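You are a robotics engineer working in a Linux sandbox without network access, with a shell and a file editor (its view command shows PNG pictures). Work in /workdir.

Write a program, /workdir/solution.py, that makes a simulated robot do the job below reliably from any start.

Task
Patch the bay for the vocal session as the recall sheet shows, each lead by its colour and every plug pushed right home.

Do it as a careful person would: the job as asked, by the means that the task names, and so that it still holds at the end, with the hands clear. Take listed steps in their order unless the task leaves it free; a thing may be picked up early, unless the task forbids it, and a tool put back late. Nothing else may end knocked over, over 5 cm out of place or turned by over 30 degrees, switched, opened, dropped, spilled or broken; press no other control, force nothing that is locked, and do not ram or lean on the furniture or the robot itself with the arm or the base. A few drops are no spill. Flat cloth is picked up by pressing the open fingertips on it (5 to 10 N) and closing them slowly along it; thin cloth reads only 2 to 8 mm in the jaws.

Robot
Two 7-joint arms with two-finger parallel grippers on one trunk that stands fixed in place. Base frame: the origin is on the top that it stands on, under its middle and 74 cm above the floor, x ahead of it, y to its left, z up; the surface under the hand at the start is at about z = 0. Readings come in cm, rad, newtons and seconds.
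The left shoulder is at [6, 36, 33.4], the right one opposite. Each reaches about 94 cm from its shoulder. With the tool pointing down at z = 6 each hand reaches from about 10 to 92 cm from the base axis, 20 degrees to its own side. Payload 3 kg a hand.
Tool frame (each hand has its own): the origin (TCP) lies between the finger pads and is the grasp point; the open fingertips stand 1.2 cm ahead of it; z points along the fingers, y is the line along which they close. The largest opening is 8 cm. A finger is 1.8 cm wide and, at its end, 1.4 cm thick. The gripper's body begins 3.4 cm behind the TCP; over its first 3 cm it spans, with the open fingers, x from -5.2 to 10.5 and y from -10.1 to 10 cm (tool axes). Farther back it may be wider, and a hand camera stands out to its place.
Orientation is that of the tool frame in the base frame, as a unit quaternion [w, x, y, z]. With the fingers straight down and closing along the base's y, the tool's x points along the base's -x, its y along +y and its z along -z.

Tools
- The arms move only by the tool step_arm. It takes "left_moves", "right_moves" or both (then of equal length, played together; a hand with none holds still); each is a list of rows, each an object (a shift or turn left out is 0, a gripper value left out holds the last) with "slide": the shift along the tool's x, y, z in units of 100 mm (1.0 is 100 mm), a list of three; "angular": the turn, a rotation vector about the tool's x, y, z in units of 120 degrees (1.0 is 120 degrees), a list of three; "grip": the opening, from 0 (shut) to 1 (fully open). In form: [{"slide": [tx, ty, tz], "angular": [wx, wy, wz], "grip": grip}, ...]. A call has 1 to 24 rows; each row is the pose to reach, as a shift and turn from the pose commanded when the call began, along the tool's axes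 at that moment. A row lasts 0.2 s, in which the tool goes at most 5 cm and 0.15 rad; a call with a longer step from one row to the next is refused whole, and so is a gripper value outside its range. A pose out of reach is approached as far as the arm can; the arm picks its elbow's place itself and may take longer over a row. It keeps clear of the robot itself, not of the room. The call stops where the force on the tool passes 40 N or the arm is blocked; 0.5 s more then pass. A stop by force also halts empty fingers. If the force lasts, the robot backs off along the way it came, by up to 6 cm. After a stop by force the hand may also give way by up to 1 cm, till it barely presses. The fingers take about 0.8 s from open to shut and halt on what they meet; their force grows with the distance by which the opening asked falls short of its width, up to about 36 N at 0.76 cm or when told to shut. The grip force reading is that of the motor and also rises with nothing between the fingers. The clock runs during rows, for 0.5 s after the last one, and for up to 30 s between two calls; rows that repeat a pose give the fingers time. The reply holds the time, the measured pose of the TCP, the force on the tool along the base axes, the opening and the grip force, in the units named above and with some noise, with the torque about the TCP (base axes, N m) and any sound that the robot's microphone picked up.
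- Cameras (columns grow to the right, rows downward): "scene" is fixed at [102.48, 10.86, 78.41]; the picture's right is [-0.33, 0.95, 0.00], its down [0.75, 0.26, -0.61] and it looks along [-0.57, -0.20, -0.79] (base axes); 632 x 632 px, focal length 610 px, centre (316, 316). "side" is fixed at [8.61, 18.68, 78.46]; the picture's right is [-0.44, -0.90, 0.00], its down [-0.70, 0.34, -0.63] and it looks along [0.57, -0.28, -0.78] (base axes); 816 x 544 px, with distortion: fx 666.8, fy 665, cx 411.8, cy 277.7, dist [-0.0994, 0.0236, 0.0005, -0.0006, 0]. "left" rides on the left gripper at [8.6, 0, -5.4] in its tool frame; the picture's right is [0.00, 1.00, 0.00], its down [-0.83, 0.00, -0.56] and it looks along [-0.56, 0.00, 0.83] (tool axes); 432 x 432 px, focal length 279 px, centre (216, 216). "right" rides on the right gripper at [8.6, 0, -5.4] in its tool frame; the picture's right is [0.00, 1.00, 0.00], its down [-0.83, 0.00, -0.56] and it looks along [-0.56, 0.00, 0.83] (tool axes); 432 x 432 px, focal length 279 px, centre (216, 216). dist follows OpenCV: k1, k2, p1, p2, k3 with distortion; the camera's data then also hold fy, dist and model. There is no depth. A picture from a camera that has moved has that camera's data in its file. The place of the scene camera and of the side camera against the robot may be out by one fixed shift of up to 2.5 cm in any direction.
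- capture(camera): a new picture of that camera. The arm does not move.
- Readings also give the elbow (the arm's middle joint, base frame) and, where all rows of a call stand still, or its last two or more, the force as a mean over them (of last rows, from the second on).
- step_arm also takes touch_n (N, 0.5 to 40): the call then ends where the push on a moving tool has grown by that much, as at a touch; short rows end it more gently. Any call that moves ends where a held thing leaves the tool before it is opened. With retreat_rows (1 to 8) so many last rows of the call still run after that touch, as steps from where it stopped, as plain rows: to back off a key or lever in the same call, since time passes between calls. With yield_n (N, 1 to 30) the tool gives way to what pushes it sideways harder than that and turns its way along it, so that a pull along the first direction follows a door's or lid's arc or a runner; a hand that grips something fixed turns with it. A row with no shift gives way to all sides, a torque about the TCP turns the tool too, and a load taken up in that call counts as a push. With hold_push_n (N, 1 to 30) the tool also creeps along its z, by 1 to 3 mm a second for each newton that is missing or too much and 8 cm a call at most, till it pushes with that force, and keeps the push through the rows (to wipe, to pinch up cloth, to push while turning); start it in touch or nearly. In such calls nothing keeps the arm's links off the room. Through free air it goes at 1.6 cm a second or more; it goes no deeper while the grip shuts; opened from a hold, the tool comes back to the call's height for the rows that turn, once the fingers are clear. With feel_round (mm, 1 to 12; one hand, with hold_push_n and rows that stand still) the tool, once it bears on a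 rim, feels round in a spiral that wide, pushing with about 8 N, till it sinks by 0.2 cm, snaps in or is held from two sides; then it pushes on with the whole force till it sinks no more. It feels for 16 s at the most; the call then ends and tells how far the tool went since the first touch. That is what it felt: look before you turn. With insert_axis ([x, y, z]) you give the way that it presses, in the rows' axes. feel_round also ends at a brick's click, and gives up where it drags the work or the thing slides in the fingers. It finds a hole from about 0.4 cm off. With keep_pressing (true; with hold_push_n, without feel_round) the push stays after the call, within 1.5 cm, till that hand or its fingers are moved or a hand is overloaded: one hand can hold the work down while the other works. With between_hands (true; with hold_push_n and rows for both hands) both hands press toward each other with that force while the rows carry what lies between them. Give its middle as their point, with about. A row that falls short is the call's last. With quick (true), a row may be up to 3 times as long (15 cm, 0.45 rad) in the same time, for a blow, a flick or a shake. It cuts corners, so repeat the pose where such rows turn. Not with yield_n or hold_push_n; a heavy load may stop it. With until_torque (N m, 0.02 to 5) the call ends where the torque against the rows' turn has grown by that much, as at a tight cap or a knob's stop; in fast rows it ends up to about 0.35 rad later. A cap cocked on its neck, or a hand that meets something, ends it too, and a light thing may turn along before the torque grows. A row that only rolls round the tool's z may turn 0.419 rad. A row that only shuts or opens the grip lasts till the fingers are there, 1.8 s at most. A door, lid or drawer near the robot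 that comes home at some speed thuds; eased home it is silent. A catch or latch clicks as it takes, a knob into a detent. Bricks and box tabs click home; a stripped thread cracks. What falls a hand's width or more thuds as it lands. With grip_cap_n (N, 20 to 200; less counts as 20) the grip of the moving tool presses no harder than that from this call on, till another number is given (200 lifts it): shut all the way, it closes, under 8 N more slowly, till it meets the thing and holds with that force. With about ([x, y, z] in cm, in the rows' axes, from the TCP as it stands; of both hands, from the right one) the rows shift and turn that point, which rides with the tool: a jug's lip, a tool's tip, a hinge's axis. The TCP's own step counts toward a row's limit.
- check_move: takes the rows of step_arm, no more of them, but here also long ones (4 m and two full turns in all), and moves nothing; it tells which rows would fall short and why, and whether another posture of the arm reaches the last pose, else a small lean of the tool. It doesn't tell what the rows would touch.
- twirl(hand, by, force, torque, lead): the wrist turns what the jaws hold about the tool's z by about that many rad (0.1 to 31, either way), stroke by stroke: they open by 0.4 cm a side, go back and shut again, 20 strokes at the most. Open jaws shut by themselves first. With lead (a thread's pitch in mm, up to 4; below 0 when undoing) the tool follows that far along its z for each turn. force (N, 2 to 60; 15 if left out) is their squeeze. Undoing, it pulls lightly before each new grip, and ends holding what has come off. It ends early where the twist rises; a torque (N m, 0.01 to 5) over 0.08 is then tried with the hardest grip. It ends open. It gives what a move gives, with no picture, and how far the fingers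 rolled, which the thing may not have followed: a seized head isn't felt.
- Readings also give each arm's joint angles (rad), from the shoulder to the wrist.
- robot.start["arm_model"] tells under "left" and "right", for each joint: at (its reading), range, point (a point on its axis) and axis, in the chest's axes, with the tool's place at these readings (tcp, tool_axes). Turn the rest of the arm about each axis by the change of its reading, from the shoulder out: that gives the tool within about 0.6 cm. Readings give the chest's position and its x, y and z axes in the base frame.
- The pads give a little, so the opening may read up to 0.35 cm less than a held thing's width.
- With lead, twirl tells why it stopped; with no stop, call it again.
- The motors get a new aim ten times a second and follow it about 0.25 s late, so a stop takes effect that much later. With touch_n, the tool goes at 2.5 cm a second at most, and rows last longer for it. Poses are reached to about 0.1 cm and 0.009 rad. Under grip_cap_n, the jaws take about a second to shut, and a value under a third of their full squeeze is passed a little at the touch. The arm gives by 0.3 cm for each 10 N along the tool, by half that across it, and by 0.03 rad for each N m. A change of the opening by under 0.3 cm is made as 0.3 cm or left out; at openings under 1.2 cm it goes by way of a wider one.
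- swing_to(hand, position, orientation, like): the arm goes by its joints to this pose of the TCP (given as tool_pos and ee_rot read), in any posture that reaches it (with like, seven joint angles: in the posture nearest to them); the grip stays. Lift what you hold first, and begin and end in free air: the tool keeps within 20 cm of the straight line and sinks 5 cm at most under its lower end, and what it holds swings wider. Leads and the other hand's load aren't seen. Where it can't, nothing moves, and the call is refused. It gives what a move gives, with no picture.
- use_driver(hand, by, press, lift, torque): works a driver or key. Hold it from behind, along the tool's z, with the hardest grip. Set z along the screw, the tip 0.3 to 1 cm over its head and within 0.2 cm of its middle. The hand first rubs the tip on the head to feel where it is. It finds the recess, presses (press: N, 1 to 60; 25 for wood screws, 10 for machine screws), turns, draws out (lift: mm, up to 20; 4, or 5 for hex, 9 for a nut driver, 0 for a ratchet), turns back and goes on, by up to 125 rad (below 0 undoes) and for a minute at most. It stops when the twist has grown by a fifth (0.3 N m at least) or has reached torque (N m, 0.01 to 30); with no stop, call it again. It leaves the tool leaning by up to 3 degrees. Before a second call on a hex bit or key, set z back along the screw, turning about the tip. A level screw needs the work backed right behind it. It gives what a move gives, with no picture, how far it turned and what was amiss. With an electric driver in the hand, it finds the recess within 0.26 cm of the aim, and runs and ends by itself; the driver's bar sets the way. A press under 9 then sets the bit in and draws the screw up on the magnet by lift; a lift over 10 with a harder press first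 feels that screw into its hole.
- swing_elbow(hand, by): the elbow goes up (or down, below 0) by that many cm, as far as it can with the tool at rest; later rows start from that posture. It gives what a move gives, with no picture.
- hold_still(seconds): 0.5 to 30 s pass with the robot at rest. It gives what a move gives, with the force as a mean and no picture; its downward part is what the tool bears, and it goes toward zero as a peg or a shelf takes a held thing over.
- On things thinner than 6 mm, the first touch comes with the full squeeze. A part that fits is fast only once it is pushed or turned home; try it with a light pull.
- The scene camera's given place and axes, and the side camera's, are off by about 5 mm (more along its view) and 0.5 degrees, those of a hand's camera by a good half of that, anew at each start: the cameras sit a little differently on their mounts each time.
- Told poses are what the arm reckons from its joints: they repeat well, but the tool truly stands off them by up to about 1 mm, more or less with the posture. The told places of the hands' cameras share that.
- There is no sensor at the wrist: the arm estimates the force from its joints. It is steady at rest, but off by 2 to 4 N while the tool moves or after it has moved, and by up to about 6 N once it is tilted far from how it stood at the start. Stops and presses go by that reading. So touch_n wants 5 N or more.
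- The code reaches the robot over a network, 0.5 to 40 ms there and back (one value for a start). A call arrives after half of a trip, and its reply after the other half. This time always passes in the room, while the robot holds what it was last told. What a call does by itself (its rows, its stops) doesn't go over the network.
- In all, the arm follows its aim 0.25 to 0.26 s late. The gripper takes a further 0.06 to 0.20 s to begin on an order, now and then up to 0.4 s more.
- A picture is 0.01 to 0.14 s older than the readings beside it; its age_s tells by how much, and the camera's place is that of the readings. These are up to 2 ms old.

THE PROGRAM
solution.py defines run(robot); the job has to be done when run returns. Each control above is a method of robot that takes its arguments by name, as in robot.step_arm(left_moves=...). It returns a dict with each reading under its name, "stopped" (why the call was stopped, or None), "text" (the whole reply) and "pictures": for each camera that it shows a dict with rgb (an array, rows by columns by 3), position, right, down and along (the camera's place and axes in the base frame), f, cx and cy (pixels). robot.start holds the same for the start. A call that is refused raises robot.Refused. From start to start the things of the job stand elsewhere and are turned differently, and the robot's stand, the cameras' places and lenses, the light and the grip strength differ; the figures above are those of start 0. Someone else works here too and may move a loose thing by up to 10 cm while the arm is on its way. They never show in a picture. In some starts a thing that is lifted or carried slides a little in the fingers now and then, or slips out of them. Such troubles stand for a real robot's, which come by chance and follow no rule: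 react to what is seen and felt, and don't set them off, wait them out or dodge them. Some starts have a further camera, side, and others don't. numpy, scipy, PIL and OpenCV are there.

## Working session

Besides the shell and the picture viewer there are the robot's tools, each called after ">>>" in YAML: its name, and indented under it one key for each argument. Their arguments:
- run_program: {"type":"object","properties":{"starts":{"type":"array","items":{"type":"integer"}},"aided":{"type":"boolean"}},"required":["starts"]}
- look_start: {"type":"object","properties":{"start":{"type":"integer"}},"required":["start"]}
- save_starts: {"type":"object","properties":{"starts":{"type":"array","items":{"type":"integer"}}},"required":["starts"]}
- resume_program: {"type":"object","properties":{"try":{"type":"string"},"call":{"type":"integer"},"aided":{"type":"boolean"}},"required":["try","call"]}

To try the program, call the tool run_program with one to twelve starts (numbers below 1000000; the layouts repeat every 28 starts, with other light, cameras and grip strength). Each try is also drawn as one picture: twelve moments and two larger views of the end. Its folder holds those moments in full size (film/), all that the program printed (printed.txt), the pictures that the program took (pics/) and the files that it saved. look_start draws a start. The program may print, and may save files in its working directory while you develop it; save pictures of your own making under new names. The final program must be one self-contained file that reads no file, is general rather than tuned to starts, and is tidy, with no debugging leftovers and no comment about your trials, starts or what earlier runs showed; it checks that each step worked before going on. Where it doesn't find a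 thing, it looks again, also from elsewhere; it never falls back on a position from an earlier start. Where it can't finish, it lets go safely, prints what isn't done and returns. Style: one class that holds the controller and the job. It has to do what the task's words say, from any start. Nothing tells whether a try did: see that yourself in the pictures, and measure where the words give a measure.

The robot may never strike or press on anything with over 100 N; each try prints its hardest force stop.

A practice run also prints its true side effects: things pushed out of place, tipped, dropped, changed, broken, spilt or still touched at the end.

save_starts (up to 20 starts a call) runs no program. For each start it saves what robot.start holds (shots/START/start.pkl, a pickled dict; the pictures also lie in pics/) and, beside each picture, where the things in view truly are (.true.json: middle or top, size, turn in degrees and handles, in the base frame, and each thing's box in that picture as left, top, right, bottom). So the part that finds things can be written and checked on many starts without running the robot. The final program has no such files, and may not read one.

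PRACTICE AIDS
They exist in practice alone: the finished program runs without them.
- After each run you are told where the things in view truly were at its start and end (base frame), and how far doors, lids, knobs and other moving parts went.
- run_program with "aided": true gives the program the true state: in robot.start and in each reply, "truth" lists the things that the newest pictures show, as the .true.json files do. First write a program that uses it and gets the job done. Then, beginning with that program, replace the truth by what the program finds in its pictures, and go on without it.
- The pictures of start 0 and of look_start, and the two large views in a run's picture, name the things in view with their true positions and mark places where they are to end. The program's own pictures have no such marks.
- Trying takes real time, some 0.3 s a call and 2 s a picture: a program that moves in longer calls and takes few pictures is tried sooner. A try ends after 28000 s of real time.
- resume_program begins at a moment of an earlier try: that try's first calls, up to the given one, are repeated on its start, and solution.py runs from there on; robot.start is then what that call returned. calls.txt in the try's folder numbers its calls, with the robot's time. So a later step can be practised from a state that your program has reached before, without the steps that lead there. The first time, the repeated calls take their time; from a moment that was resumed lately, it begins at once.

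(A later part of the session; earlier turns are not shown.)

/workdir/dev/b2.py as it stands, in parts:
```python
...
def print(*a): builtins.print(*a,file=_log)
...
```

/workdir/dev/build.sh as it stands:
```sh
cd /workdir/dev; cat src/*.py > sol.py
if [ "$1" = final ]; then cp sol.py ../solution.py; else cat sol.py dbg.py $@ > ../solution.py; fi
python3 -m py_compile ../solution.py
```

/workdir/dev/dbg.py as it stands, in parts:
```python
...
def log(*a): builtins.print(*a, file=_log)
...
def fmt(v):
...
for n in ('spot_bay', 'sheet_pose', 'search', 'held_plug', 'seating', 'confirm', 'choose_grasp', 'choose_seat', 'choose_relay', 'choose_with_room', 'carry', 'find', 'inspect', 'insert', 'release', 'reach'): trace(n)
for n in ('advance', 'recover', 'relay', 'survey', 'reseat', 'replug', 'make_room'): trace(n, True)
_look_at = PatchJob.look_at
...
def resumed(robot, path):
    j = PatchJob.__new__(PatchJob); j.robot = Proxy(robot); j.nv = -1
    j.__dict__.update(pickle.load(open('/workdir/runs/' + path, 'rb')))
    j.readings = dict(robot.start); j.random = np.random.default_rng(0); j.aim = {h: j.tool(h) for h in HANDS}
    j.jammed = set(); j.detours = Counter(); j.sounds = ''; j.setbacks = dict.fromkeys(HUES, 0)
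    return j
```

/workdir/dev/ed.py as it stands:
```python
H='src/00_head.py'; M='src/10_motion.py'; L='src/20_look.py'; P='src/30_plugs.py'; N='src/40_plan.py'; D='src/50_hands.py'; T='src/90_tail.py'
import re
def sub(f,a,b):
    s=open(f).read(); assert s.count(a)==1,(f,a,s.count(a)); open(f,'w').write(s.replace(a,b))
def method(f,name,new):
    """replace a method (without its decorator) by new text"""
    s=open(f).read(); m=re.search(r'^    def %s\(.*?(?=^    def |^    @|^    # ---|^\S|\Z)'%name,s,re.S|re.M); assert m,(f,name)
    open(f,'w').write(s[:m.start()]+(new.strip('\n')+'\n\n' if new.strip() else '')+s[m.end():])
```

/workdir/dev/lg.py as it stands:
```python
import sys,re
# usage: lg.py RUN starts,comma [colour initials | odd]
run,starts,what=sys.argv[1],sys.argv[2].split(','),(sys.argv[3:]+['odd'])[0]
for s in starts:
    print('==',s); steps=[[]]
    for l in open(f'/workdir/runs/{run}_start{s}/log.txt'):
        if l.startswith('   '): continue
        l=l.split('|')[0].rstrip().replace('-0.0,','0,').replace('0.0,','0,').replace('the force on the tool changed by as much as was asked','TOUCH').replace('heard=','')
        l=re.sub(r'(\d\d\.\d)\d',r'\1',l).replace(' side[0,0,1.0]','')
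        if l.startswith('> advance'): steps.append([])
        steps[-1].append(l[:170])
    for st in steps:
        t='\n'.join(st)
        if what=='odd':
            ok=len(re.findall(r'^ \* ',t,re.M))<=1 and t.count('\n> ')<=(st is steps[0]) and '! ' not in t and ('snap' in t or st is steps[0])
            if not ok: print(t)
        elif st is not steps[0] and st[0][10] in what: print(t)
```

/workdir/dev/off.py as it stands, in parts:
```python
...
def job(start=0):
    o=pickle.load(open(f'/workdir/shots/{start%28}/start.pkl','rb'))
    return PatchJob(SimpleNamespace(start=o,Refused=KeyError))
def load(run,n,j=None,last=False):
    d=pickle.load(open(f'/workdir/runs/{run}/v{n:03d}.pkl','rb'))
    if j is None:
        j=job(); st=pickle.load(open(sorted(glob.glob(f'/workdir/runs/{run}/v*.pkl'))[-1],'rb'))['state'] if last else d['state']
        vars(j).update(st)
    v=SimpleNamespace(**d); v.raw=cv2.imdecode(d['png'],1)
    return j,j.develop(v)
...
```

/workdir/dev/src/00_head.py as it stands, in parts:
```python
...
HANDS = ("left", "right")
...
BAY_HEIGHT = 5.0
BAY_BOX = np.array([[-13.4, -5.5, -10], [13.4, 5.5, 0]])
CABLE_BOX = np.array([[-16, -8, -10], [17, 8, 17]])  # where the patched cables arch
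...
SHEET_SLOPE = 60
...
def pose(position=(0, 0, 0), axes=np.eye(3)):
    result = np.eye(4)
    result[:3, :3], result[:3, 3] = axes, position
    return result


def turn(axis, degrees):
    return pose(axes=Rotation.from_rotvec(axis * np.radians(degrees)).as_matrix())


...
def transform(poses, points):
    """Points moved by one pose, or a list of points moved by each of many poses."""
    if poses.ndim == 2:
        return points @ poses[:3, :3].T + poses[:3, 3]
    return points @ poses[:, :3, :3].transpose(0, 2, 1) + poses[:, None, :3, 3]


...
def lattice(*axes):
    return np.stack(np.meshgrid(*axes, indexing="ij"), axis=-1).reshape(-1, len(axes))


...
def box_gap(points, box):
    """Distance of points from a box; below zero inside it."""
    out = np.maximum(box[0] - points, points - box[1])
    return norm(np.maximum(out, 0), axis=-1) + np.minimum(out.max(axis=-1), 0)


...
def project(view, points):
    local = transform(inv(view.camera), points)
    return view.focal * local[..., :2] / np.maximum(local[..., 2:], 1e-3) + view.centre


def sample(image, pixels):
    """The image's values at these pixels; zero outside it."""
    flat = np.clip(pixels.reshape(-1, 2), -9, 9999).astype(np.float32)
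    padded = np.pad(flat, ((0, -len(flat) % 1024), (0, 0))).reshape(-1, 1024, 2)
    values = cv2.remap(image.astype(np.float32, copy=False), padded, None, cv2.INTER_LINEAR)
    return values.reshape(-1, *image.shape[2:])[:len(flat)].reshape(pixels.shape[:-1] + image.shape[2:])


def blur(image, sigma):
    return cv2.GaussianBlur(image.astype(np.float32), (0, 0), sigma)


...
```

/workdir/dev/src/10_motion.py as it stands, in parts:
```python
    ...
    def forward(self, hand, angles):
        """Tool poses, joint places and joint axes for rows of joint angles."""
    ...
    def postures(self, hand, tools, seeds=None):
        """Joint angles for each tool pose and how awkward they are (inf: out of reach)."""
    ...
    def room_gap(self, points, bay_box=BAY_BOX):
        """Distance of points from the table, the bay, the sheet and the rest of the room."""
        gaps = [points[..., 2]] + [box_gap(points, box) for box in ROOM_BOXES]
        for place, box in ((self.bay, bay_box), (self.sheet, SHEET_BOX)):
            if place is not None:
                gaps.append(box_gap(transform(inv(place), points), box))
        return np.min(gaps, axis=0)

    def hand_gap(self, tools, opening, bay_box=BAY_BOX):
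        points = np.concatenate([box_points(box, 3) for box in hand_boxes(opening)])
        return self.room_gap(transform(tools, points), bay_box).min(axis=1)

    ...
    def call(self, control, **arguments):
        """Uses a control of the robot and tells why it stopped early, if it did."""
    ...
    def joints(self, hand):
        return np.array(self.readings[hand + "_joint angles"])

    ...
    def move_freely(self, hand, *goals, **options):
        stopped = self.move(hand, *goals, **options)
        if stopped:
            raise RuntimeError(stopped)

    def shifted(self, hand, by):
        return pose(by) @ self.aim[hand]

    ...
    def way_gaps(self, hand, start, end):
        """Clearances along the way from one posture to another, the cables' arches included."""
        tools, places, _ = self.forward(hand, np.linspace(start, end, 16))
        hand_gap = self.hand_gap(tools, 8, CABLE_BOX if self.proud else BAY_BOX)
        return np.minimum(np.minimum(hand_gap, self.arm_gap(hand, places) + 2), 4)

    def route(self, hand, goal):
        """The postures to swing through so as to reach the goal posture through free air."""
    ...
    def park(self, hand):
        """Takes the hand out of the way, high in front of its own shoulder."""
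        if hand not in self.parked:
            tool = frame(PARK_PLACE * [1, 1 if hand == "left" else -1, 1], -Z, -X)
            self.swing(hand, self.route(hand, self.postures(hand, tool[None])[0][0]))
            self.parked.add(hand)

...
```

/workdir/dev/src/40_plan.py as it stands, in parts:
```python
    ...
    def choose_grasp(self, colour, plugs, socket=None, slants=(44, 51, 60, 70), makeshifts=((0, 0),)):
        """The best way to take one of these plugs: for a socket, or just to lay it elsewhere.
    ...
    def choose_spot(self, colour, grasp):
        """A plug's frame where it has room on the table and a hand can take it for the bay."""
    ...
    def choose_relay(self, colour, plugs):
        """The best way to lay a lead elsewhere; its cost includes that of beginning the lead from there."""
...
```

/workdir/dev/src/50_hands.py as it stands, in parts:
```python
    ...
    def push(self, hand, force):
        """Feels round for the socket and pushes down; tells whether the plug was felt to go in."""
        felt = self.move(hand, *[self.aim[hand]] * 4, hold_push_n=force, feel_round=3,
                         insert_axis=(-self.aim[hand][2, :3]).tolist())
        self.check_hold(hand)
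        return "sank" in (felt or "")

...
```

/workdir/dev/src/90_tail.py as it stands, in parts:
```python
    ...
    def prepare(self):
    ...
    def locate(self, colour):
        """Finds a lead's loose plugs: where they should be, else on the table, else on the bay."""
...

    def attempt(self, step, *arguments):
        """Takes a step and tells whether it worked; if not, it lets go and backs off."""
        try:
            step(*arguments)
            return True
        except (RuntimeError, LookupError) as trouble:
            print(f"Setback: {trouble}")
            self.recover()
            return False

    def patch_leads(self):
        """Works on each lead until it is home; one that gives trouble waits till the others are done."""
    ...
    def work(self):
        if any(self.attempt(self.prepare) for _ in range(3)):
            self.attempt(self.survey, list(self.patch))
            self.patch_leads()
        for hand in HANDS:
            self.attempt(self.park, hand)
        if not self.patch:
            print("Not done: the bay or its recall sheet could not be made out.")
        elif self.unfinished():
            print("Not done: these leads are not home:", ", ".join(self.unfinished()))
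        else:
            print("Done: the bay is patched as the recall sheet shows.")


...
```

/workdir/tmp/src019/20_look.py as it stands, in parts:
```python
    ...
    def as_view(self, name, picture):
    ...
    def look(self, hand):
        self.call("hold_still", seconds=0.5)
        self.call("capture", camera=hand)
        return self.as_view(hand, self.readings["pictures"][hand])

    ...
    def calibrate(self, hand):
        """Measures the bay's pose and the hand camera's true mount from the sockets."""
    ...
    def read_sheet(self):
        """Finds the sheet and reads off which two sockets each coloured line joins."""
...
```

```bash
cd /workdir/dev; python3 - <<'EOF'
from ed import *
sub(D,'return "sank" in','return "it sank" in')
s=open('dbg.py').read()
s=s.replace("'replug', 'make_room'): trace","'replug', 'make_room', 'unhook'): trace").replace("            if h:\n","            if 'feel_round' in kw: log('   raw', o['stopped'])\n            if h:\n")
open('dbg.py','w').write(s)
EOF
sh build.sh; cat > p4.py <<'EOF'
from off import *
j=job(); vars(j).update(pickle.load(open('/workdir/runs/019_start23/s637.pkl','rb')))
for c in j.loose: j.loose[c]=[]
for x in (58,48):
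 for y in (-14.5,-13.5,-12.5,-11.5,-9):
  row=[]
  for a in (-30,-10,0,15,165,180,200):
    p=np.array([[x,y,.69],[np.cos(np.radians(a)),np.sin(np.radians(a)),0]])
    if j.room_gap(p[0]+3.8*p[1]+Z)<.3 or j.room_gap(p[0]-3*p[1]+Z)<.3: row.append('   x   '); continue
    j.loose['yellow']=[p]; t=time.time(); g=j.choose_relay('yellow',[p])
    row.append('none   ' if not g else 'c%2.0f o%.1f'%(g.cost,g.opening))
  print(x,y,' | '.join(row),'%.1fs'%(time.time()-t))
EOF
python3 p4.py
```

```text
58 -14.5    x    | none    | none    | none    | none    | none    |    x    1.5s
58 -13.5    x    | none    | none    | c22 o5.2 | c22 o5.2 | none    | none    1.3s
58 -12.5 c19 o5.2 | c18 o5.2 | c19 o5.2 | c10 o3.4 | c15 o3.4 | c19 o5.2 | c19 o5.2 1.9s
58 -11.5 c14 o3.4 | c14 o5.2 | c13 o5.2 | c 9 o3.4 | c14 o5.2 | c17 o3.4 | c15 o3.4 1.8s
58 -9 c12 o3.4 | c11 o5.2 | c 8 o3.4 | c 8 o2.0 | c 8 o2.0 | c13 o5.2 | c12 o3.4 1.7s
48 -14.5    x    | none    | none    | none    | none    | none    |    x    1.2s
48 -13.5    x    | none    | none    | c22 o5.2 | c19 o5.2 | none    | none    1.4s
48 -12.5 c19 o5.2 | c18 o5.2 | none    | c19 o5.2 | c14 o3.4 | c25 o5.2 | c18 o5.2 2.2s
48 -11.5 c14 o3.4 | c17 o5.2 | c18 o5.2 | c14 o3.4 | c 9 o3.4 | c14 o5.2 | c18 o5.2 2.3s
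48 -9 c12 o3.4 | c12 o5.2 | c12 o3.4 | c 6 o2.0 | c 6 o2.0 | c11 o3.4 | c12 o3.4 1.9s
```

```bash
cd /workdir/dev; cat > rs.sh <<'EOF'
# usage: rs.sh state 'python statements'
cat > /workdir/dev/e14.py <<EOT

def run(robot):
    j = resumed(robot,'$1')
    try: $2
    except Exception: log(traceback.format_exc())
    log('END', fmt(j.proud))
EOT
sh /workdir/dev/build.sh e14.py
EOF
sh rs.sh 019_start26/s222.pkl "j.proud[0,3]=0; j.release('purple','left'); j.inspect()"
```

```text
(no output)
```

>>> resume_program:
  try: "019_start26"
  call: 254

```text
start 26: the program ran to its end; ended at 529 s after 30 calls; force stops 0; side effects: none; picture: runs/023_start26/film.png
truly, at the start (base frame, cm): green jack lead middle [54.9, -0.6, 0.4]; green jack plug middle [56.9, -10.4, 0.7], turned 180.0 degrees; green jack plug middle [52.9, -10.4, 0.7], turned -180.0 degrees; red jack lead middle [35.6, 1.7, 0.4]; red jack plug middle [40.9, -6.8, 0.7], turned -160.0 degrees; red jack plug middle [37.1, -8.1, 0.7], turned -160.0 degrees; yellow jack lead middle [74.0, 0.0, 0.4]; yellow jack plug middle [78.1, -9.1, 0.7], turned -167.0 degrees; yellow jack plug middle [74.2, -10.0, 0.7], turned -167.0 degrees; purple jack lead middle [33.3, -7.1, 0.4]; purple jack plug middle [33.3, -17.2, 0.7], turned 150.0 degrees; purple jack plug middle [29.8, -15.2, 0.7], turned 150.0 degrees; orange jack lead middle [48.0, 3.3, 0.4]; orange jack plug middle [49.3, -6.6, 0.7], turned 176.0 degrees; orange jack plug middle [45.3, -6.3, 0.7], turned 176.0 degrees; white jack lead middle [65.6, 6.6, 0.4]
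truly, at the end (base frame, cm): green jack lead middle [55.0, -0.6, 0.4]; green jack plug middle [56.9, -10.4, 0.7], turned 178.0 degrees; green jack plug middle [52.9, -10.4, 0.7], turned -180.0 degrees; red jack lead middle [63.3, -25.3, 10.7]; red jack plug middle [59.8, -23.1, 5.4], turned -35.0 degrees; red jack plug middle [62.9, -18.9, 5.4], turned 3.0 degrees; yellow jack lead middle [55.0, -21.2, 15.1]; yellow jack plug middle [56.6, -18.9, 5.6], turned -66.0 degrees; yellow jack plug middle [56.6, -23.1, 5.4], turned -78.0 degrees; purple jack lead middle [57.7, -23.9, 9.0]; purple jack plug middle [53.6, -23.1, 5.4], turned 42.0 degrees; purple jack plug middle [59.7, -18.9, 5.4], turned 0.0 degrees; orange jack lead middle [48.0, 3.3, 0.4]; orange jack plug middle [49.3, -6.6, 0.7], turned 176.0 degrees; orange jack plug middle [45.3, -6.3, 0.7], turned 176.0 degrees; white jack lead middle [65.6, 6.6, 0.4]
```

```bash
cd /workdir/dev; grep -v "seating" ../runs/023_start26/log.txt | cut -d'|' -f1 | cut -c1-150 | head -14; sh rs.sh 019_start23/s800.pkl "j.patch_leads()"
```

```text
   #1 st l (53.12,-22.50,7.27) F1 w2.03   
 * #2 st l (51.82,-20.49,11.52) F6 w2.03 the force on the tool changed by as much as was asked  
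> unhook  #2 v0
   #3 st l (51.79,-20.47,10.11) F2 w2.03   
   #4 st l (50.08,-18.04,10.13) F2 w3.02   
   #5 st l (47.51,-14.76,26.10) F1 w3.02   
   #6 sw l (55.78,-1.67,39.95) F2 w3.02   
   #7 sw l (56.84,-6.86,11.74) F6 w3.02   
   #8 st l (56.81,-6.82,11.68) F4 w7.95   
   view v0 left
   #11 sw l (61.04,-7.10,11.64) F7 w7.95   
   view v1 left
   #14 sw l (50.96,-3.00,24.75) F5 w7.95   
   #15 sw l (47.29,-5.59,19.65) F4 w7.95   
```

>>> resume_program:
  try: "019_start23"
  call: 800
  aided: true

```text
start 23: the program ran to its end; ended at 5170 s after 1905 calls; force stops 11, the hardest at 40 N; side effects: pb white a on the floor; pb white b on the floor; picture: runs/024_start23/film.png
truly, at the start (base frame, cm): green jack lead middle [54.7, 4.7, 0.4]; green jack plug middle [59.0, -4.3, 0.7], turned -166.0 degrees; green jack plug middle [55.2, -5.3, 0.7], turned -166.0 degrees; red jack lead middle [39.3, 7.0, 0.4]; red jack plug middle [41.9, -2.6, 0.7], turned -176.0 degrees; red jack plug middle [37.9, -2.9, 0.7], turned -176.0 degrees; yellow jack lead middle [68.7, -8.2, 1.3]; yellow jack plug middle [74.2, -16.2, 0.7], turned -155.0 degrees; yellow jack plug middle [70.6, -17.9, 0.7], turned -155.0 degrees; purple jack lead middle [29.2, -6.9, 0.4]; purple jack plug middle [30.4, -16.8, 0.7], turned 176.0 degrees; purple jack plug middle [26.4, -16.5, 0.7], turned 176.0 degrees; orange jack lead middle [45.4, 1.5, 0.4]; orange jack plug middle [49.9, -7.4, 0.7], turned -165.0 degrees; orange jack plug middle [46.0, -8.4, 0.7], turned -165.0 degrees; white jack lead middle [70.0, 3.2, 0.4]
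truly, at the end (base frame, cm): green jack lead middle [56.6, -21.7, 12.0]; green jack plug middle [62.9, -23.1, 5.4], turned -6.0 degrees; green jack plug middle [53.6, -18.9, 5.4], turned -51.0 degrees; red jack lead middle [60.8, -20.5, 15.1]; red jack plug middle [62.8, -18.9, 5.4], turned -82.0 degrees; red jack plug middle [59.8, -23.1, 5.4], turned -98.0 degrees; yellow jack lead middle [51.6, -16.0, 7.9]; yellow jack plug middle [48.6, -11.6, 2.1], turned 178.0 degrees; yellow jack plug middle [56.7, -18.9, 5.4], turned 4.0 degrees; purple jack lead middle [56.3, -25.3, 9.5]; purple jack plug middle [53.5, -23.1, 5.4], turned -25.0 degrees; purple jack plug middle [59.7, -18.9, 5.4], turned 12.0 degrees; orange jack lead middle [47.1, -23.3, 10.8]; orange jack plug middle [44.2, -18.9, 5.4], turned 84.0 degrees; orange jack plug middle [50.5, -23.1, 5.4], turned 39.0 degrees; white jack lead middle [42.2, 29.0, -72.4]
Setback: no plug is in the fingers
Setback: no plug is in the fingers
Setback: the fingers met something on the way to the plug
Setback: the plug cannot be set in as it is held
Setback: no plug is in the fingers
Setback: no plug is in the fingers
Setback: no plug is in the fingers
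Setback: the plug cannot be set in as it is held
Setback: the plug is no longer where it was seen
Setback: the fingers met something on the way to the plug
Setback: the fingers met something on the way to the plug
Setback: no plug is in the fingers
Setback: no plug is in the fingers
Setback: no plug is in the fingers
Setback: the fingers met something on the way to the plug
Setback: the fingers met something on the way to the plug
Setback: no plug is in the fingers
Setback: no free way for the arm
Setback: the white lead was not found
Setback: no hand can take a white plug
Setback: the white lead was not found
Setback: no free way for the arm
Setback: no plug is in the fingers
Setback: no free way for the arm
Setback: no free way for the arm
Setback: no free way for the arm
```

```bash
cd /workdir/dev; python3 lg.py 024 23 y | grep -v look_at | head -60
```

```text
== 23
> advance yellow #0 v0
< find ([[59.4,-13.5,0.69],[-0.75,0.66,-0.0]]) TRUE 57.8,-8.4,2.1/59 59.1,-13.1,1.0/98
< choose_relay G(r s70 c16/1 at[59.4,-13.5,0.7] side[0.1,0.1,1.0]) [[-0.94,-0.34,-0.0],[50.0,-6.1,0.66]]
> relay yellow #7 v2
< reach G(r s70 c16/1 at[59.4,-13.5,0.7] side[0.1,0.1,1.0])
 * #14 st r (58.2,-12.1,2.05) F12 w3.48
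 * #15 st r (58.1,-11.7,2.37) F22 w1.62
!  relay failed: no plug is in the fingers
> recover  #15 v3
 * #16 st r (58.0,-11.4,2.90) F15 w2.03
< inspect v9 2:0.00 A:0.00 B:0.00 G:0.00 TRUE off:
> advance yellow #42 v10
< find ([[60.6,-13.2,0.69],[-0.64,0.77,-0.0]],[[57.5,-7.26,1.88],[-0.34,-0.92,0.22]]) TRUE 57.5,-7.5,1.9/79 60.4,-12.8,1.1/100
< choose_relay G(r s90 c22/0 at[57.6,-7.3,1.9] side[0.1,0.2,1.0]) [[0,-1.0,-0.0],[48.5,-9.1,0.66]]
< choose_with_room G(r s51 c25/1 at[57.6,-7.3,1.9] side[0.1,0.2,1.0])
< reach G(r s51 c26/1 at[57.6,-7.3,1.9] side[0.1,0.2,1.0]) (0, 2)
!  advance failed: no plug is in the fingers
> recover  #57 v13
< inspect v17 2:0.00 A:0.00 B:0.00 G:0.00 TRUE off:
> advance yellow #78 v18
< find ([[61.4,-13.3,0.69],[-0.67,0.75,-0.0]],[[58.2,-7.47,1.8],[-0.37,-0.9,0.22]]) TRUE 58.1,-7.7,1.9/78 61.1,-12.9,1.1/100
< choose_relay G(r s90 c26/0 at[58.3,-7.5,1.8] side[0.1,0.2,1.0]) [[0.26,-0.97,-0.0],[47.0,-6.09,0.66]]
< choose_with_room G(l s60 c51/0 at[58.3,-7.5,1.8] side[0,0.2,1.0])
> relay yellow #85 v20
< reach G(r s90 c26/0 at[58.3,-7.5,1.8] side[0.1,0.2,1.0])
 * #100 st r (46.7,-4.58,2.17) F5 w1.24 TOUCH
> advance yellow #102 v21
< find ([[47.1,-6.63,2.44],[-0.47,0.78,-0.41]],[[48.4,-11.2,0.69],[0.69,0.72,0.0]]) TRUE 46.9,-6.3,2.3/113 48.8,-10.9,0.7/82
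< choose_relay G(r s90 c19/0 at[47.1,-6.6,2.4] side[-0.2,0.3,0.9]) [[0,-1.0,-0.0],[45.5,-6.09,0.66]]
< choose_with_room G(l s44 c20/0 at[48.5,-11.2,0.7])
< reach G(l s44 c21/1 at[48.5,-11.2,0.7]) (1, 2)
 * #122 st l (50.2,-9.55,2.45) F5 w2.00 TOUCH
!  advance failed: the fingers met something on the way to the plug
> recover  #122 v25
< inspect v29 2:0.00 A:0.00 B:0.00 G:0.00 TRUE off: y-2.9
> advance yellow #144 v30
< find ([[46.2,-6.64,2.54],[-0.33,0.86,-0.39]],[[48.6,-11.3,0.69],[0.64,0.77,0.0]]) TRUE 46.1,-6.2,2.5/115 48.8,-11.0,0.7/84
< choose_relay G(r s90 c23/0 at[46.2,-6.6,2.5] side[-0.3,0.3,0.9]) [[0,-1.0,-0.0],[45.5,-6.09,0.66]]
< choose_with_room G(l s44 c21/0 at[48.6,-11.4,0.7])
< reach G(l s44 c20/0 at[48.6,-11.4,0.7]) (1, 2)
 * #163 st l (50.2,-9.63,1.91) F11 w1.97
< held v34 p44(0.78,0.00,2.57) -> p34(-0.01,-0.02,2.31) TRUE 54.8,-4.0,2.5/54 56.9,-6.2,15.4/7
< held v35 p34(-0.01,-0.02,2.31) -> p53(-0.10,-0.02,0.89) TRUE 54.8,-4.0,2.4/58 57.0,-5.6,14.9/15
!  carry failed: the plug cannot be set in as it is held
> recover  #174 v36
 * #177 st l (56.7,-5.66,6.48) F2 w1.25 TOUCH
< inspect v40 2:0.00 A:0.00 B:0.00 G:0.00 TRUE off:
> advance yellow #198 v41
< find ([[57.3,-8.51,0.71],[-0.48,0.86,0.19]]) TRUE 54.6,0,0.8/80 57.2,-8.1,0.9/80
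< choose_relay G(l s70 c24/0 at[57.4,-8.5,0.7] side[0.1,-0.2,1.0]) [[0.26,-0.97,-0.0],[57.5,-9.13,0.66]]
< choose_with_room G(l s44 c20/0 at[57.4,-8.5,0.7] side[0.1,-0.2,1.0])
> make_room yellow #205 v43
< reach G(l s90 c1/0 at[57.4,-8.5,0.7] side[0.1,-0.2,1.0])
 * #214 st l (55.4,-4.62,2.78) F13 w1.24
> survey  #216 v44
> advance yellow #780 v158
< find ([[58.7,-4.03,0.69],[0.25,-0.97,-0.0]]) TRUE 58.6,-12.7,0.7/90 58.7,-4.1,0.7/90
< choose_relay G(r s90 c61/0 at[58.7,-4.0,0.7]) [[0.26,-0.97,-0.0],[59.0,-3.13,0.66]]
> relay yellow #791 v161
```

```bash
cd /workdir/dev; grep "seating (yellow" ../runs/023_start26/log.txt | cut -c1-60; cat > st.py <<'EOF'
import re,glob,collections,numpy as np
D=collections.defaultdict(list)
for d in glob.glob('/workdir/runs/01[89]_start*'):
    cur=collections.defaultdict(list)
    for l in open(d+'/log.txt'):
        m=re.match(r'   seating \((\w+),\((\d),(\d)\),v\d+\) -> \((.*),(.*)\)',l)
        if m and float(m[5])>.5: cur[m[1],m[2]].append(float(m[4]))
        if l.startswith('< inspect'):
            if l.strip().endswith('off:'):
                for k,v in cur.items(): D[k].append(np.median(v))
            cur.clear()
for k in sorted(D): print(k,len(D[k]),np.percentile(D[k],[2,25,50,75,98]).round(2))
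EOF
python3 st.py; grep -n "no free way\|thud\|pop" ../runs/024_start23/log.txt | cut -d'|' -f1 | cut -c1-120 | head -30
```

```text
   seating (yellow,(0,2),v0) -> (-0.04,0.55)
   seating (yellow,(1,2),v0) -> (0.08,0.58)
   seating (yellow,(0,2),v1) -> (0.08,0.67)
   seating (yellow,(1,2),v1) -> (0.16,0.81)
   seating (yellow,(0,2),v2) -> (0.08,0.66)
   seating (yellow,(1,2),v2) -> (0.12,0.69)
   seating (yellow,(0,2),v3) -> (0.20,0.63)
   seating (yellow,(1,2),v3) -> (0.40,0.63)
   seating (yellow,(0,2),v4) -> (0.40,0.10)
   seating (yellow,(1,2),v4) -> (0.32,0.22)
   seating (yellow,(0,2),v5) -> (0.56,0.52)
   seating (yellow,(1,2),v5) -> (0.60,0.43)
   seating (yellow,(0,2),v6) -> (0.36,0.37)
   seating (yellow,(1,2),v6) -> (0.52,0.53)
('green', '0') 27 [0.02 0.09 0.16 0.2  0.36]
('green', '1') 31 [-0.04  0.01  0.04  0.08  0.15]
('orange', '0') 42 [-0.09  0.06  0.08  0.16  0.23]
('orange', '1') 44 [-0.06  0.    0.02  0.04  0.11]
('purple', '0') 40 [-0.13 -0.02  0.02  0.04  0.16]
('purple', '1') 49 [-0.08  0.    0.    0.04  0.1 ]
('red', '0') 33 [-0.04  0.08  0.12  0.16  0.25]
('red', '1') 48 [0.   0.04 0.08 0.08 0.16]
('white', '0') 11 [-0.14 -0.06  0.06  0.21  0.49]
('white', '1') 35 [-0.28 -0.09 -0.04  0.    0.28]
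('yellow', '0') 38 [-0.13 -0.04  0.    0.02  0.25]
('yellow', '1') 40 [-0.04  0.    0.04  0.06  0.12]
920: * #245 st l (56.84,-4.16,23.46) F2 w1.21  heard=thud 
1003:!  look_at ([36.96,-25.43,4.88],5,65,20) no free way for the arm
1570: * #541 st l (47.84,-18.36,11.40) F3 w1.28  heard=pop 
1719: * #597 st l (47.77,-18.29,11.44) F3 w1.28  heard=pop 
1951: * #718 sw r (49.77,3.05,18.87) F1 w1.95  heard=thud 
2302: * #867 st l (56.65,-18.20,11.39) F2 w1.28  heard=pop 
2687:!  look_at ([46.22,-14.51,0.69],35,42,20) no free way for the arm
2688:!  look_at ([46.22,-14.51,0.69],-30,42,20) no free way for the arm
2689:!  look_at ([46.22,-14.51,0.69],5,65,20) no free way for the arm
2690:!  look_at ([46.22,-14.51,0.69],85,55,22) no free way for the arm
2691:!  look_at ([46.22,-14.51,0.69],-80,55,22) no free way for the arm
3161: * #1158 st l (47.58,-18.19,11.80) F3 w1.28  heard=pop, pop 
3162: * #1159 st l (47.54,0.83,36.03) F4 w0.45  heard=pop 
3165: * #1160 st l (47.51,0.94,36.01) F2 w1.95  heard=thud, thud 
3564: * #1328 sw l (31.97,44.04,45.01) F3 w7.99  heard=thud, thud 
3762:!  reach failed: no free way for the arm
3927:!  look_at ([64.56,-30.26,2.81],-80,55,22) no free way for the arm
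4426:!  reach failed: no free way for the arm
4691:!  reach failed: no free way for the arm
4815:!  reach failed: no free way for the arm
4937:!  reach failed: no free way for the arm
```

```bash
cd /workdir/dev; F(){ sed -n $1p ../runs/024_start23/log.txt | grep -v "^   choose\|^   view\|^   search\|^   seating\|^   raw" | cut -d'|' -f1 | cut -c1-150; }; F 3140,3170; echo; F 3400,3566 | tail -28; echo; F 2660,2688 | tail -7; echo; F 3740,3763 | tail -5
```

```text
< find ([[45.95,-14.52,0.78],[0.95,0.27,0.17]]) TRUE 
< choose_relay None None
> replug white #1149 v235
< reach G(l s44 c9/4 at[47.4,-19.0,5.1] side[0.1,1.0,0.0]) (1, 5)
   #1150 st l (32.03,44.03,44.98) F4 w2.62   
   #1151 sw r (33.03,0.68,15.67) F1 w7.99   
   #1152 sw r (31.98,-44.00,45.02) F1 w7.99   
   #1153 sw l (48.02,-14.23,15.41) F2 w2.62   
   #1154 st l (47.66,-16.86,10.05) F3 w2.62   
   #1155 st l (47.67,-16.86,10.06) F3 w2.02   
   #1156 st l (47.51,-18.12,7.61) F9 w2.01   
 * #1157 st l (47.49,-18.06,7.57) F9 w1.28   
 * #1158 st l (47.58,-18.19,11.80) F3 w1.28  heard=pop, pop 
 * #1159 st l (47.54,0.83,36.03) F4 w0.45  heard=pop 
!  replug failed: no plug is in the fingers
> recover  #1159 v235
 * #1160 st l (47.51,0.94,36.01) F2 w1.95  heard=thud, thud 
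   #1161 st l (47.88,3.00,40.15) F2 w1.95   
   #1162 st l (47.96,3.93,44.16) F3 w1.95   
   #1163 sw l (54.66,-6.74,11.69) F4 w1.95   
   #1164 st l (54.70,-6.76,11.67) F4 w7.96   

   #1291 sw r (47.38,-6.44,7.72) F2 w7.97   
   #1294 sw r (51.34,-6.50,8.40) F1 w7.97   
   #1297 sw r (47.74,-6.31,10.88) F1 w7.97   
   #1300 sw r (43.41,-6.77,12.18) F1 w7.97   
< find ([[48.74,-14.3,1.03],[0.75,0.2,0.63]]) TRUE 62.9,-23.1,5.4/0 48.9,-14.2,1.3/71
< choose_relay G(l s45 c37/0 at[48.7,-14.3,1.0] side[-0.4,0.9,0.2]) [[-0.94,-0.34,-0.0],[45.57,-6.09,0.66]]
> relay green #1302 v270
< reach G(l s45 c37/0 at[48.7,-14.3,1.0] side[-0.4,0.9,0.2]) 
   #1303 st l (32.00,43.99,44.99) F4 w2.56   
   #1304 sw r (42.01,-9.93,31.97) F1 w7.97   
   #1305 sw r (31.98,-44.03,45.01) F2 w7.97   
   #1306 sw l (47.58,-4.70,5.39) F2 w2.56   
   #1307 st l (49.00,-10.20,3.48) F3 w2.56   
   confirm v270 moved [[0.19,0.05,0.16],[0.11,0.1,-0.22]]
   #1310 st l (49.00,-10.19,3.48) F3 w3.46   
 * #1311 st l (49.78,-10.17,3.60) F5 w3.45 the force on the tool changed by as much as was asked  
!  relay failed: the fingers met something on the way to the plug
> recover  #1311 v271
   #1312 st l (49.76,-10.16,3.59) F5 w3.45   
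   #1313 st l (50.18,-8.18,7.67) F2 w3.46   
   #1314 st l (46.59,-5.22,25.86) F2 w3.46   
   #1315 sw l (55.02,-7.00,11.67) F3 w3.45   
   #1316 st l (55.01,-7.00,11.75) F3 w7.99   
   #1319 sw l (59.24,-7.24,11.57) F4 w7.99   
   #1322 sw l (48.91,-6.85,14.64) F2 w7.99   
   #1325 sw l (58.67,-5.75,21.52) F4 w7.99   
 * #1328 sw l (31.97,44.04,45.01) F3 w7.99  heard=thud, thud 
   #1329 sw r (71.39,-23.38,26.32) F1 w7.97   

   #984 sw r (49.48,-29.44,24.06) F2 w8.00   
< inspect v197 1:0.00 2:0.00 4:0.00 5:0.00 A:0.00 B:0.00 C:0.00 D:0.00 F:0.00 G:0.00 TRUE off: 
> advance yellow #986 v198
!  look_at ([46.22,-14.51,0.69],35,42,20) no free way for the arm
!  look_at ([46.22,-14.51,0.69],-30,42,20) no free way for the arm

> replug green #1391 v291
< reach G(r s44 c4/0 at[62.9,-23.2,5.1] side[0.9,-0.4,0.0]) (0, 0)
   #1392 st r (48.32,-5.55,9.18) F1 w2.64   
!  reach failed: no free way for the arm
> recover  #1392 v291
```

```bash
cd /workdir/dev; cat > x2.py <<'EOF'
from ed import *
method(M,'route','''    def route(self, hand, goal):
        """The postures to swing through so as to reach the goal posture through free air."""
        def free(first, last):
            gaps = self.way_gaps(hand, first, last)
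            return (gaps > np.linspace(gaps[0], gaps[-1], len(gaps)) - 1).all()

        start = self.joints(hand)
        if free(start, goal):
            return [goal]
        seeds = start + np.clip(self.random.uniform(-0.3, 1.3, (160, 1)), 0, 1) * (goal - start)
        shifts = self.random.uniform([-15, -5, 0], [10, 20, 30], (len(seeds), 3))
        tools = np.array([pose(by) for by in shifts]) @ self.forward(hand, seeds)[0]
        vias, costs = self.postures(hand, tools, seeds)
        costs += abs(vias - start).sum(axis=1) + abs(vias - goal).sum(axis=1)
        costs[self.hand_gap(tools, 8, CABLE_BOX) < 3] = np.inf
        firsts, lasts = [], []
        for via in vias[np.argsort(costs)[:np.isfinite(costs).sum()]]:
            reached, leads_on = free(start, via), free(via, goal)
            if reached and leads_on:
                return [via, goal]
            firsts += [via] * int(reached)
            lasts += [via] * int(leads_on)
        for first, last in itertools.product(firsts[:20], lasts[:20]):
            if free(first, last):
                return [first, last, goal]
        raise LookupError("no free way for the arm")
''')
EOF
python3 x2.py; cat > e15.py <<'EOF'

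def run(robot):
    j = resumed(robot,'019_start23/s042.pkl')
    try:
        for colour,skew,slant in (('yellow',52,90),('purple',-52,110),('red',30,90)):
            j.colour=colour; plugs=j.locate(colour)
            g=j.choose_grasp(colour,plugs,None,(slant,),[(0.3,skew),(0.3,-skew)])
            if not g: log('none'); continue
            g.spot=j.choose_spot(colour,g); log('spot',fmt(g.spot))
            j.attempt(j.relay,colour,g); j.locate(colour)
    except Exception: log(traceback.format_exc())
EOF
sh build.sh e15.py
```

```text
(no output)
```

>>> resume_program:
  try: "019_start23"
  call: 42
  aided: true

```text
start 23: the program ran to its end; ended at 211 s after 86 calls; force stops 0; side effects: none; picture: runs/025_start23/film.png
truly, at the start (base frame, cm): green jack lead middle [54.7, 4.7, 0.4]; green jack plug middle [59.0, -4.3, 0.7], turned -166.0 degrees; green jack plug middle [55.2, -5.3, 0.7], turned -166.0 degrees; red jack lead middle [39.3, 7.0, 0.4]; red jack plug middle [41.9, -2.6, 0.7], turned -176.0 degrees; red jack plug middle [37.9, -2.9, 0.7], turned -176.0 degrees; yellow jack lead middle [68.7, -8.2, 1.3]; yellow jack plug middle [74.2, -16.2, 0.7], turned -155.0 degrees; yellow jack plug middle [70.6, -17.9, 0.7], turned -155.0 degrees; purple jack lead middle [29.2, -6.9, 0.4]; purple jack plug middle [30.4, -16.8, 0.7], turned 176.0 degrees; purple jack plug middle [26.4, -16.5, 0.7], turned 176.0 degrees; orange jack lead middle [45.4, 1.5, 0.4]; orange jack plug middle [49.9, -7.4, 0.7], turned -165.0 degrees; orange jack plug middle [46.0, -8.4, 0.7], turned -165.0 degrees; white jack lead middle [70.0, 3.2, 0.4]
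truly, at the end (base frame, cm): green jack lead middle [54.7, 4.7, 0.4]; green jack plug middle [59.0, -4.3, 0.7], turned -166.0 degrees; green jack plug middle [55.2, -5.3, 0.7], turned -166.0 degrees; red jack lead middle [39.7, 4.5, 0.4]; red jack plug middle [43.7, -4.8, 0.7], turned -167.0 degrees; red jack plug middle [38.1, -5.5, 0.7], turned -178.0 degrees; yellow jack lead middle [69.5, -2.3, 1.4]; yellow jack plug middle [75.4, -10.6, 0.7], turned -152.0 degrees; yellow jack plug middle [70.6, -12.1, 0.7], turned -155.0 degrees; purple jack lead middle [30.5, -1.1, 0.4]; purple jack plug middle [31.1, -11.2, 0.7], turned 171.0 degrees; purple jack plug middle [26.2, -10.2, 0.7], turned 166.0 degrees; orange jack lead middle [45.4, 1.5, 0.4]; orange jack plug middle [49.9, -7.4, 0.7], turned -165.0 degrees; orange jack plug middle [46.0, -8.4, 0.7], turned -165.0 degrees; white jack lead middle [70.0, 3.2, 0.4]
```

```bash
cd /workdir/dev; grep -v "^   " ../runs/025_start23/log.txt | cut -d'|' -f1 | cut -c1-170 | head -40; sh build.sh
```

```text
< find ([[70.72,-18.39,0.69],[-0.41,0.91,0.0]],[[74.35,-16.72,0.69],[-0.41,0.91,0.0]]) TRUE 74.2,-16.2,0.7/90 70.6,-17.9,0.7/90
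spot [[0.5,-0.87,-0.0],[75.55,-11.19,0.66]]
> relay yellow #6 v2
< reach G(r s90 c15/0 at[74.4,-16.7,0.7] side[0.0,0.0,1.0]) 
< find ([[75.57,-11.03,0.69],[-0.46,0.89,0.0]],[[70.75,-12.56,0.69],[-0.37,0.93,0.0]]) TRUE 75.4,-10.6,0.7/90 70.6,-12.1,0.7/82
< find ([[26.41,-16.92,0.69],[0.08,1.0,0.0]],[[30.41,-17.23,0.69],[0.08,1.0,-0.0]]) TRUE 30.4,-16.8,0.7/90 26.4,-16.5,0.7/90
spot [[-0.26,-0.97,-0.0],[26.05,-11.03,0.66]]
> relay purple #34 v7
< reach G(l s110 c16/0 at[26.4,-16.9,0.7] side[0.0,0.0,1.0]) 
< find ([[26.16,-10.65,0.69],[0.23,0.97,0.0]],[[31.09,-11.58,0.69],[0.15,0.99,0.0]]) TRUE 31.1,-11.2,0.7/90 26.2,-10.2,0.7/90
< find ([[42.01,-2.97,0.69],[-0.07,1.0,0.0]],[[38.03,-3.25,0.69],[-0.07,1.0,0.0]]) TRUE 41.9,-2.6,0.7/90 37.9,-2.9,0.7/90
spot [[-0.0,-1.0,-0.0],[38.07,-6.06,0.66]]
> relay red #64 v12
< reach G(l s90 c11/1 at[38.0,-3.2,0.7] side[0.0,0.0,1.0]) 
< find ([[38.18,-5.98,0.69],[-0.05,1.0,0.0]],[[43.85,-5.27,0.69],[-0.22,0.98,-0.0]]) TRUE 43.7,-4.8,0.7/90 38.1,-5.5,0.7/90
```

```bash
cd /workdir/dev; sed -n '/def as_view/,/^    def /p;/def direction/,/def look_at/p' src/20_look.py; sed -n '/def spot_bay/,/def climb/p;/def sheet_pose/,$p' src/20_look.py
```

```text
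    def as_view(self, name, picture):
        raw, focal = np.asarray(picture["rgb"]), np.array([picture["f"], picture.get("fy", picture["f"])])
        centre = np.array([picture["cx"], picture["cy"]]) - 0.5
        if "dist" in picture:
            matrix = np.array([[focal[0], 0, centre[0]], [0, focal[1], centre[1]], [0, 0, 1]])
            raw = cv2.undistort(raw, matrix, np.array(picture["dist"]))
        view = SimpleNamespace(name=name, raw=raw, focal=focal, centre=centre, told=camera_pose(picture))
        if name in HANDS:
            view.tool = pose(self.tool(name)[:3, 3], (view.told @ inv(self.mount[name]))[:3, :3])
            view.told, view.opening = view.tool @ self.mount[name], self.opening(name)
        return self.develop(view)

    def develop(self, view):
    def direction(self, heading, elevation=0):
        return (self.bay @ turn(Z, heading) @ turn(X, elevation))[:3, 1]

    def heading(self, direction):
        x, y, _ = (direction @ self.bay[:3, :3]).T
        return np.degrees(np.arctan2(-x, y))

    def look_at(self, target, heading, elevation, distance, hands=HANDS, rolls=range(0, 360, 30)):
    def spot_bay(self, views):
        """The bay's rough pose from its blue top; its front faces the robot's middle line."""
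        xs, ys = np.arange(15, 95, 0.5), np.arange(-55, 55, 0.5)
        plane = lattice(xs, ys, [BAY_HEIGHT]).reshape(len(xs), len(ys), 3)
        patch = lattice(*[np.arange(-17, 17.1, 0.5)] * 2, [-3])
        best, found = 0.45, None
        for view in views:
            hue, saturation, _ = cv2.split(cv2.cvtColor(blur(view.rgb, 1), cv2.COLOR_RGB2HSV))
            blue = sample((abs(hue - 212) < 22) & (saturation > 0.42), project(view, plane))
            for yaw in range(-45, 46, 5):
                gap = box_gap(transform(turn(Z, -yaw), patch), BAY_BOX).reshape(69, 69)
                rim = (gap > 0) & (gap < 2.5)
                fit = cv2.filter2D(blue, -1, (gap <= 0) / (gap <= 0).sum() - 0.4 * rim / rim.sum())
                if fit.max() > best:
                    centre = plane[np.unravel_index(fit.argmax(), fit.shape)]
                    best, found = fit.max(), pose(centre) @ turn(Z, yaw + 180 * (centre[1] > 0))
        return found

    def socket_pixels(self, view):
        """The sockets that a picture shows: their places on the bay and their pixels."""
        steps = np.arange(-20, 20, 0.08)
        plane = transform(self.bay, lattice(steps, steps, [0])).reshape(len(steps), len(steps), 3)
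        value = sample(view.raw.max(axis=2) * view.clear, project(view, plane))
        ring = (abs(norm(lattice(*[np.arange(-7, 8)] * 2), axis=1) - 6.3) < 0.6).reshape(15, 15)
        around = cv2.erode(blur(value, 0.8), ring.astype(np.uint8))
        hole = np.log((around + 10) / (blur(value, 1.8) + 10))
        peaks = np.argwhere((hole == cv2.dilate(hole, disc(9))) & (hole > 0.15))
        spots = []
        for i, j in sorted(peaks, key=lambda peak: -hole[tuple(peak)])[:50]:
            near = np.s_[max(i - 6, 0):i + 7, max(j - 6, 0):j + 7]
            inside = norm(plane[near] - plane[i, j], axis=2) < 0.5
            weight = ramp(value[near], around[i, j], (around[i, j] + value[near].min()) / 2) * inside + 1e-9
            spots.append(np.average(plane[near].reshape(-1, 3), axis=0, weights=weight.ravel()))
        spots, grid = np.reshape(spots, (-1, 3)), SOCKETS.reshape(-1, 3)
        best, found = 0, None
        for first, last in itertools.permutations(spots, 2):
            scale = norm(first - last) / norm(grid[0] - grid[7])
            if abs(scale - 1) < 0.12 and unit(first - last) @ self.bay[:3, 0] > 0.9:
                for row in (REAR, FRONT):
                    guess = transform(frame(first, Z, first - last), scale * (grid - SOCKETS[row, 0]))
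                    apart = norm(guess[:, None] - spots, axis=2)
                    hit = apart.min(axis=1) < 0.4
                    score = ramp(apart.min(axis=1), 0.8, 0).sum()
                    if hit.sum() >= 11 and score > best:
                        best, found = score, (grid[hit], project(view, spots[apart.argmin(axis=1)[hit]]))
        return found

    def calibrate(self, hand):
        """Measures the bay's pose and the hand camera's true mount from the sockets."""
        seen = []
        under, over = (150, 180, 210), (-30, 0, 30)
        for heading, elevation, distance, rolls in (
                (0, 75, 26, over), (50, 55, 25, over), (45, 45, 22, under), (0, 42, 21, under),
                (-25, 55, 23, under), (0, 60, 28, under), (20, 65, 30, over), (-20, 50, 28, over)):
            if len(seen) < 4:
                for view in self.views_of(self.bay[:3, 3], [(heading, elevation, distance)], 1,
                                          hands=[hand], rolls=rolls):
                    sockets = self.socket_pixels(view)
                    if sockets:
                        seen.append((view, *sockets))
        if len(seen) < 3:
            raise RuntimeError("the bay's sockets were not found")
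        self.adjust(hand, seen)

    def adjust(self, hand, seen):
        def small(values):
            return pose(values[:3], Rotation.from_rotvec(values[3:6]).as_matrix())

        def bay_pose(values):
            return pose(values[6:9]) @ level @ turn(Z, values[9])

        def misfit(values):
            errors = [values[:6] / [0.4, 0.4, 0.8, 0.007, 0.007, 0.007], values[8:9] / 0.1]
            for view, places, pixels in seen:
                view.camera = view.told @ small(values)
                errors.append((project(view, transform(bay_pose(values), places)) - pixels).ravel())
            return np.concatenate(errors)

        level = pose((BAY_HEIGHT - self.bay[2, 3]) * Z) @ self.bay
        fit = least_squares(misfit, np.zeros(10), loss="soft_l1", x_scale="jac")
        if np.median(abs(fit.fun)) > 1.5:
            raise RuntimeError("the pictures of the bay do not agree")
        self.correction[hand] = small(fit.x)
        self.bay = self.bay_for[hand] = bay_pose(fit.x)
        table = transform(self.bay, lattice(np.arange(-16, 16, 0.5), np.arange(8, 16, 0.5), [-BAY_HEIGHT]))
        shades = np.concatenate([sample(view.raw * view.clear[..., None], project(view, table))
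                                 for view, _, _ in seen])
        self.grey[hand] = np.median(shades[shades.min(axis=1) > 0], axis=0)

    def socket_place(self, socket, hand=None):
        return transform(self.bay_for.get(hand, self.bay), SOCKETS[socket] + NUT * Z)

    # ---------------------------------------------------------------- the sheet

    def climb(self, score, mean, spread, rounds=10, count=200):
    def sheet_pose(self, view):
        """Fits the diagram's two rows of dots to the picture."""
        def poses(values):
            result = np.tile(np.eye(4), (len(values), 1, 1))
            result[:, :3, 3] = values[:, :3] - BAY_HEIGHT * Z
            result[:, :3, :3] = Rotation.from_euler("ZX", values[:, 3:] + [180, SHEET_SLOPE], True).as_matrix()
            return self.bay @ result

        def score(values):
            return sample(dots, project(view, transform(poses(values), DOTS.reshape(-1, 3)))).mean(axis=1)

        scale = pixels_per_cm(view, transform(self.bay, np.array([0, -20, 11])))
        ratio = against_ground(view, scale)
        marked = np.maximum(ramp(ratio.mean(axis=2), 0.03, 0.12), ramp(np.ptp(ratio, axis=2), 0.2, 0.5))
        dots = blur(marked, 0.45 * scale) - blur(marked, 1.3 * scale)
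        grid = lattice(np.arange(-20, 20, 0.6), np.arange(-32, -4, 0.6), [0], np.arange(-36, 37, 2.5), [0])
        rough = grid[score(grid).argmax()]
        column = np.append(transform(turn(Z, rough[3]), DOTS[0, 1] - DOTS[0, 0]), [0, 0])
        fine, fit = max((self.climb(score, rough + shift * column, [0.5, 0.5, 0.1, 2, 0.5]) for shift in (-1, 0, 1)),
                        key=lambda result: result[1])
        return poses(fine[None])[0] if fit > 0.3 else None

    def read_sheet(self):
        """Finds the sheet and reads off which two sockets each coloured line joins."""
        diagram = transform(self.bay, np.array([0, -20, 10]))
        for side in ((0, 35, 42), (15, 45, 42), (-15, 35, 46), (30, 40, 50)):
            for view in self.views_of(diagram, [side], 1, hands=self.bay_for, rolls=(0, 90, 180, 270)):
                sheet = self.sheet_pose(view)
                patch = {} if sheet is None else self.lines_on(view, sheet)
                if len({socket for ends in patch.values() for socket in ends}) == 2 * len(HUES):
                    self.sheet, self.patch = sheet, patch
                    return
        raise RuntimeError("the recall sheet could not be read")

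    @staticmethod
    def lines_on(view, sheet):
        dots = transform(sheet, DOTS)
        share = np.linspace(0, 1, 30)[:, None]
        lines = dots[REAR][:, None, None] * (1 - share) + dots[FRONT][None, :, None] * share
        patch = {}
        for colour in HUES:
            drawn = sample(colour_map(view, colour, pixels_per_cm(view, dots[0, 4])), project(view, lines)).mean(axis=2)
            rear, front = np.unravel_index(drawn.argmax(), drawn.shape)
            if drawn.max() > 0.5:
                patch[colour] = ((REAR, int(rear)), (FRONT, int(front)))
        return patch
```

```bash
cd /workdir/dev; cat > x3.py <<'EOF'
from ed import *
method(L,'spot_bay','''    @staticmethod
    def spot_bay(view):
        """The bay's rough pose from its blue top; its front faces the robot's middle line."""
        xs, ys = np.arange(15, 95, 0.5), np.arange(-55, 55, 0.5)
        plane = lattice(xs, ys, [BAY_HEIGHT]).reshape(len(xs), len(ys), 3)
        patch = lattice(*[np.arange(-17, 17.1, 0.5)] * 2, [-3])
        hue, saturation, _ = cv2.split(cv2.cvtColor(blur(view.rgb, 1), cv2.COLOR_RGB2HSV))
        blue = sample((abs(hue - 212) < 22) & (saturation > 0.42), project(view, plane))
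        best, found = 0.45, None
        for yaw in range(-45, 46, 5):
            gap = box_gap(transform(turn(Z, -yaw), patch), BAY_BOX).reshape(69, 69)
            rim = (gap > 0) & (gap < 2.5)
            fit = cv2.filter2D(blue, -1, (gap <= 0) / (gap <= 0).sum() - 0.4 * rim / rim.sum())
            if fit.max() > best:
                centre = plane[np.unravel_index(fit.argmax(), fit.shape)]
                best, found = fit.max(), pose(centre) @ turn(Z, yaw + 180 * (centre[1] > 0))
        return found
''')
method(L,'look','''    def look(self, camera):
        self.call("hold_still", seconds=0.5)
        self.call("capture", camera=camera)
        return self.as_view(camera, self.readings["pictures"][camera])
''')
method(T,'prepare','''    def prepare(self, attempt):
        """Finds the bay and reads the sheet; each attempt begins with another camera."""
        for hand in HANDS:
            self.move_freely(hand, self.shifted(hand, max(0, 40 - self.aim[hand][2, 3]) * Z), opening=8)
        for hand in HANDS:
            self.park(hand)
        cameras = [name for name in ("scene", "side", "right", "left") if name in self.grey]
        for name in cameras[attempt:] + cameras[:attempt]:
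            self.bay = self.spot_bay(self.look(name))
            if self.bay is not None:
                break
        else:
            raise RuntimeError("the bay was not found")
        self.sheet = self.bay @ pose([0, -6, -BAY_HEIGHT]) @ turn(Z, 180) @ turn(X, SHEET_SLOPE)
        self.calibrate("left")
        self.read_sheet()
        self.calibrate("right")
''')
method(T,'attempt','''    def attempt(self, step, *arguments):
        """Takes a step and tells whether it worked; if not, it lets go and backs off."""
        try:
            step(*arguments)
            return True
        except (RuntimeError, LookupError, ValueError) as trouble:
            print(f"Setback: {trouble}")
            if step != self.recover:
                self.attempt(self.recover)
            return False
''')
sub(T,"self.attempt(self.prepare) for _ in range(3)","self.attempt(self.prepare, attempt) for attempt in range(3)")
EOF
python3 x3.py; sh build.sh; python3 - <<'EOF'
from off import *
for s in (0,3,9,14):
    j=job(s); print([ (n,None if (b:=j.spot_bay(j.as_view(n,p))) is None else b[:2,3]) for n,p in j.robot.start['pictures'].items()])
EOF
```

```text
[('scene', array([ 54., -20.])), ('right', None), ('left', None), ('side', array([ 51. , -19.5]))]
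[('scene', array([ 50.5, -27. ])), ('right', None), ('left', None), ('side', array([ 50.5, -27.5]))]
[('scene', array([ 51.5, -23. ])), ('right', None), ('left', None), ('side', array([ 52.5, -22.5]))]
[('scene', array([ 55. , -20.5])), ('right', None), ('left', None), ('side', array([ 51.5, -21. ]))]
```

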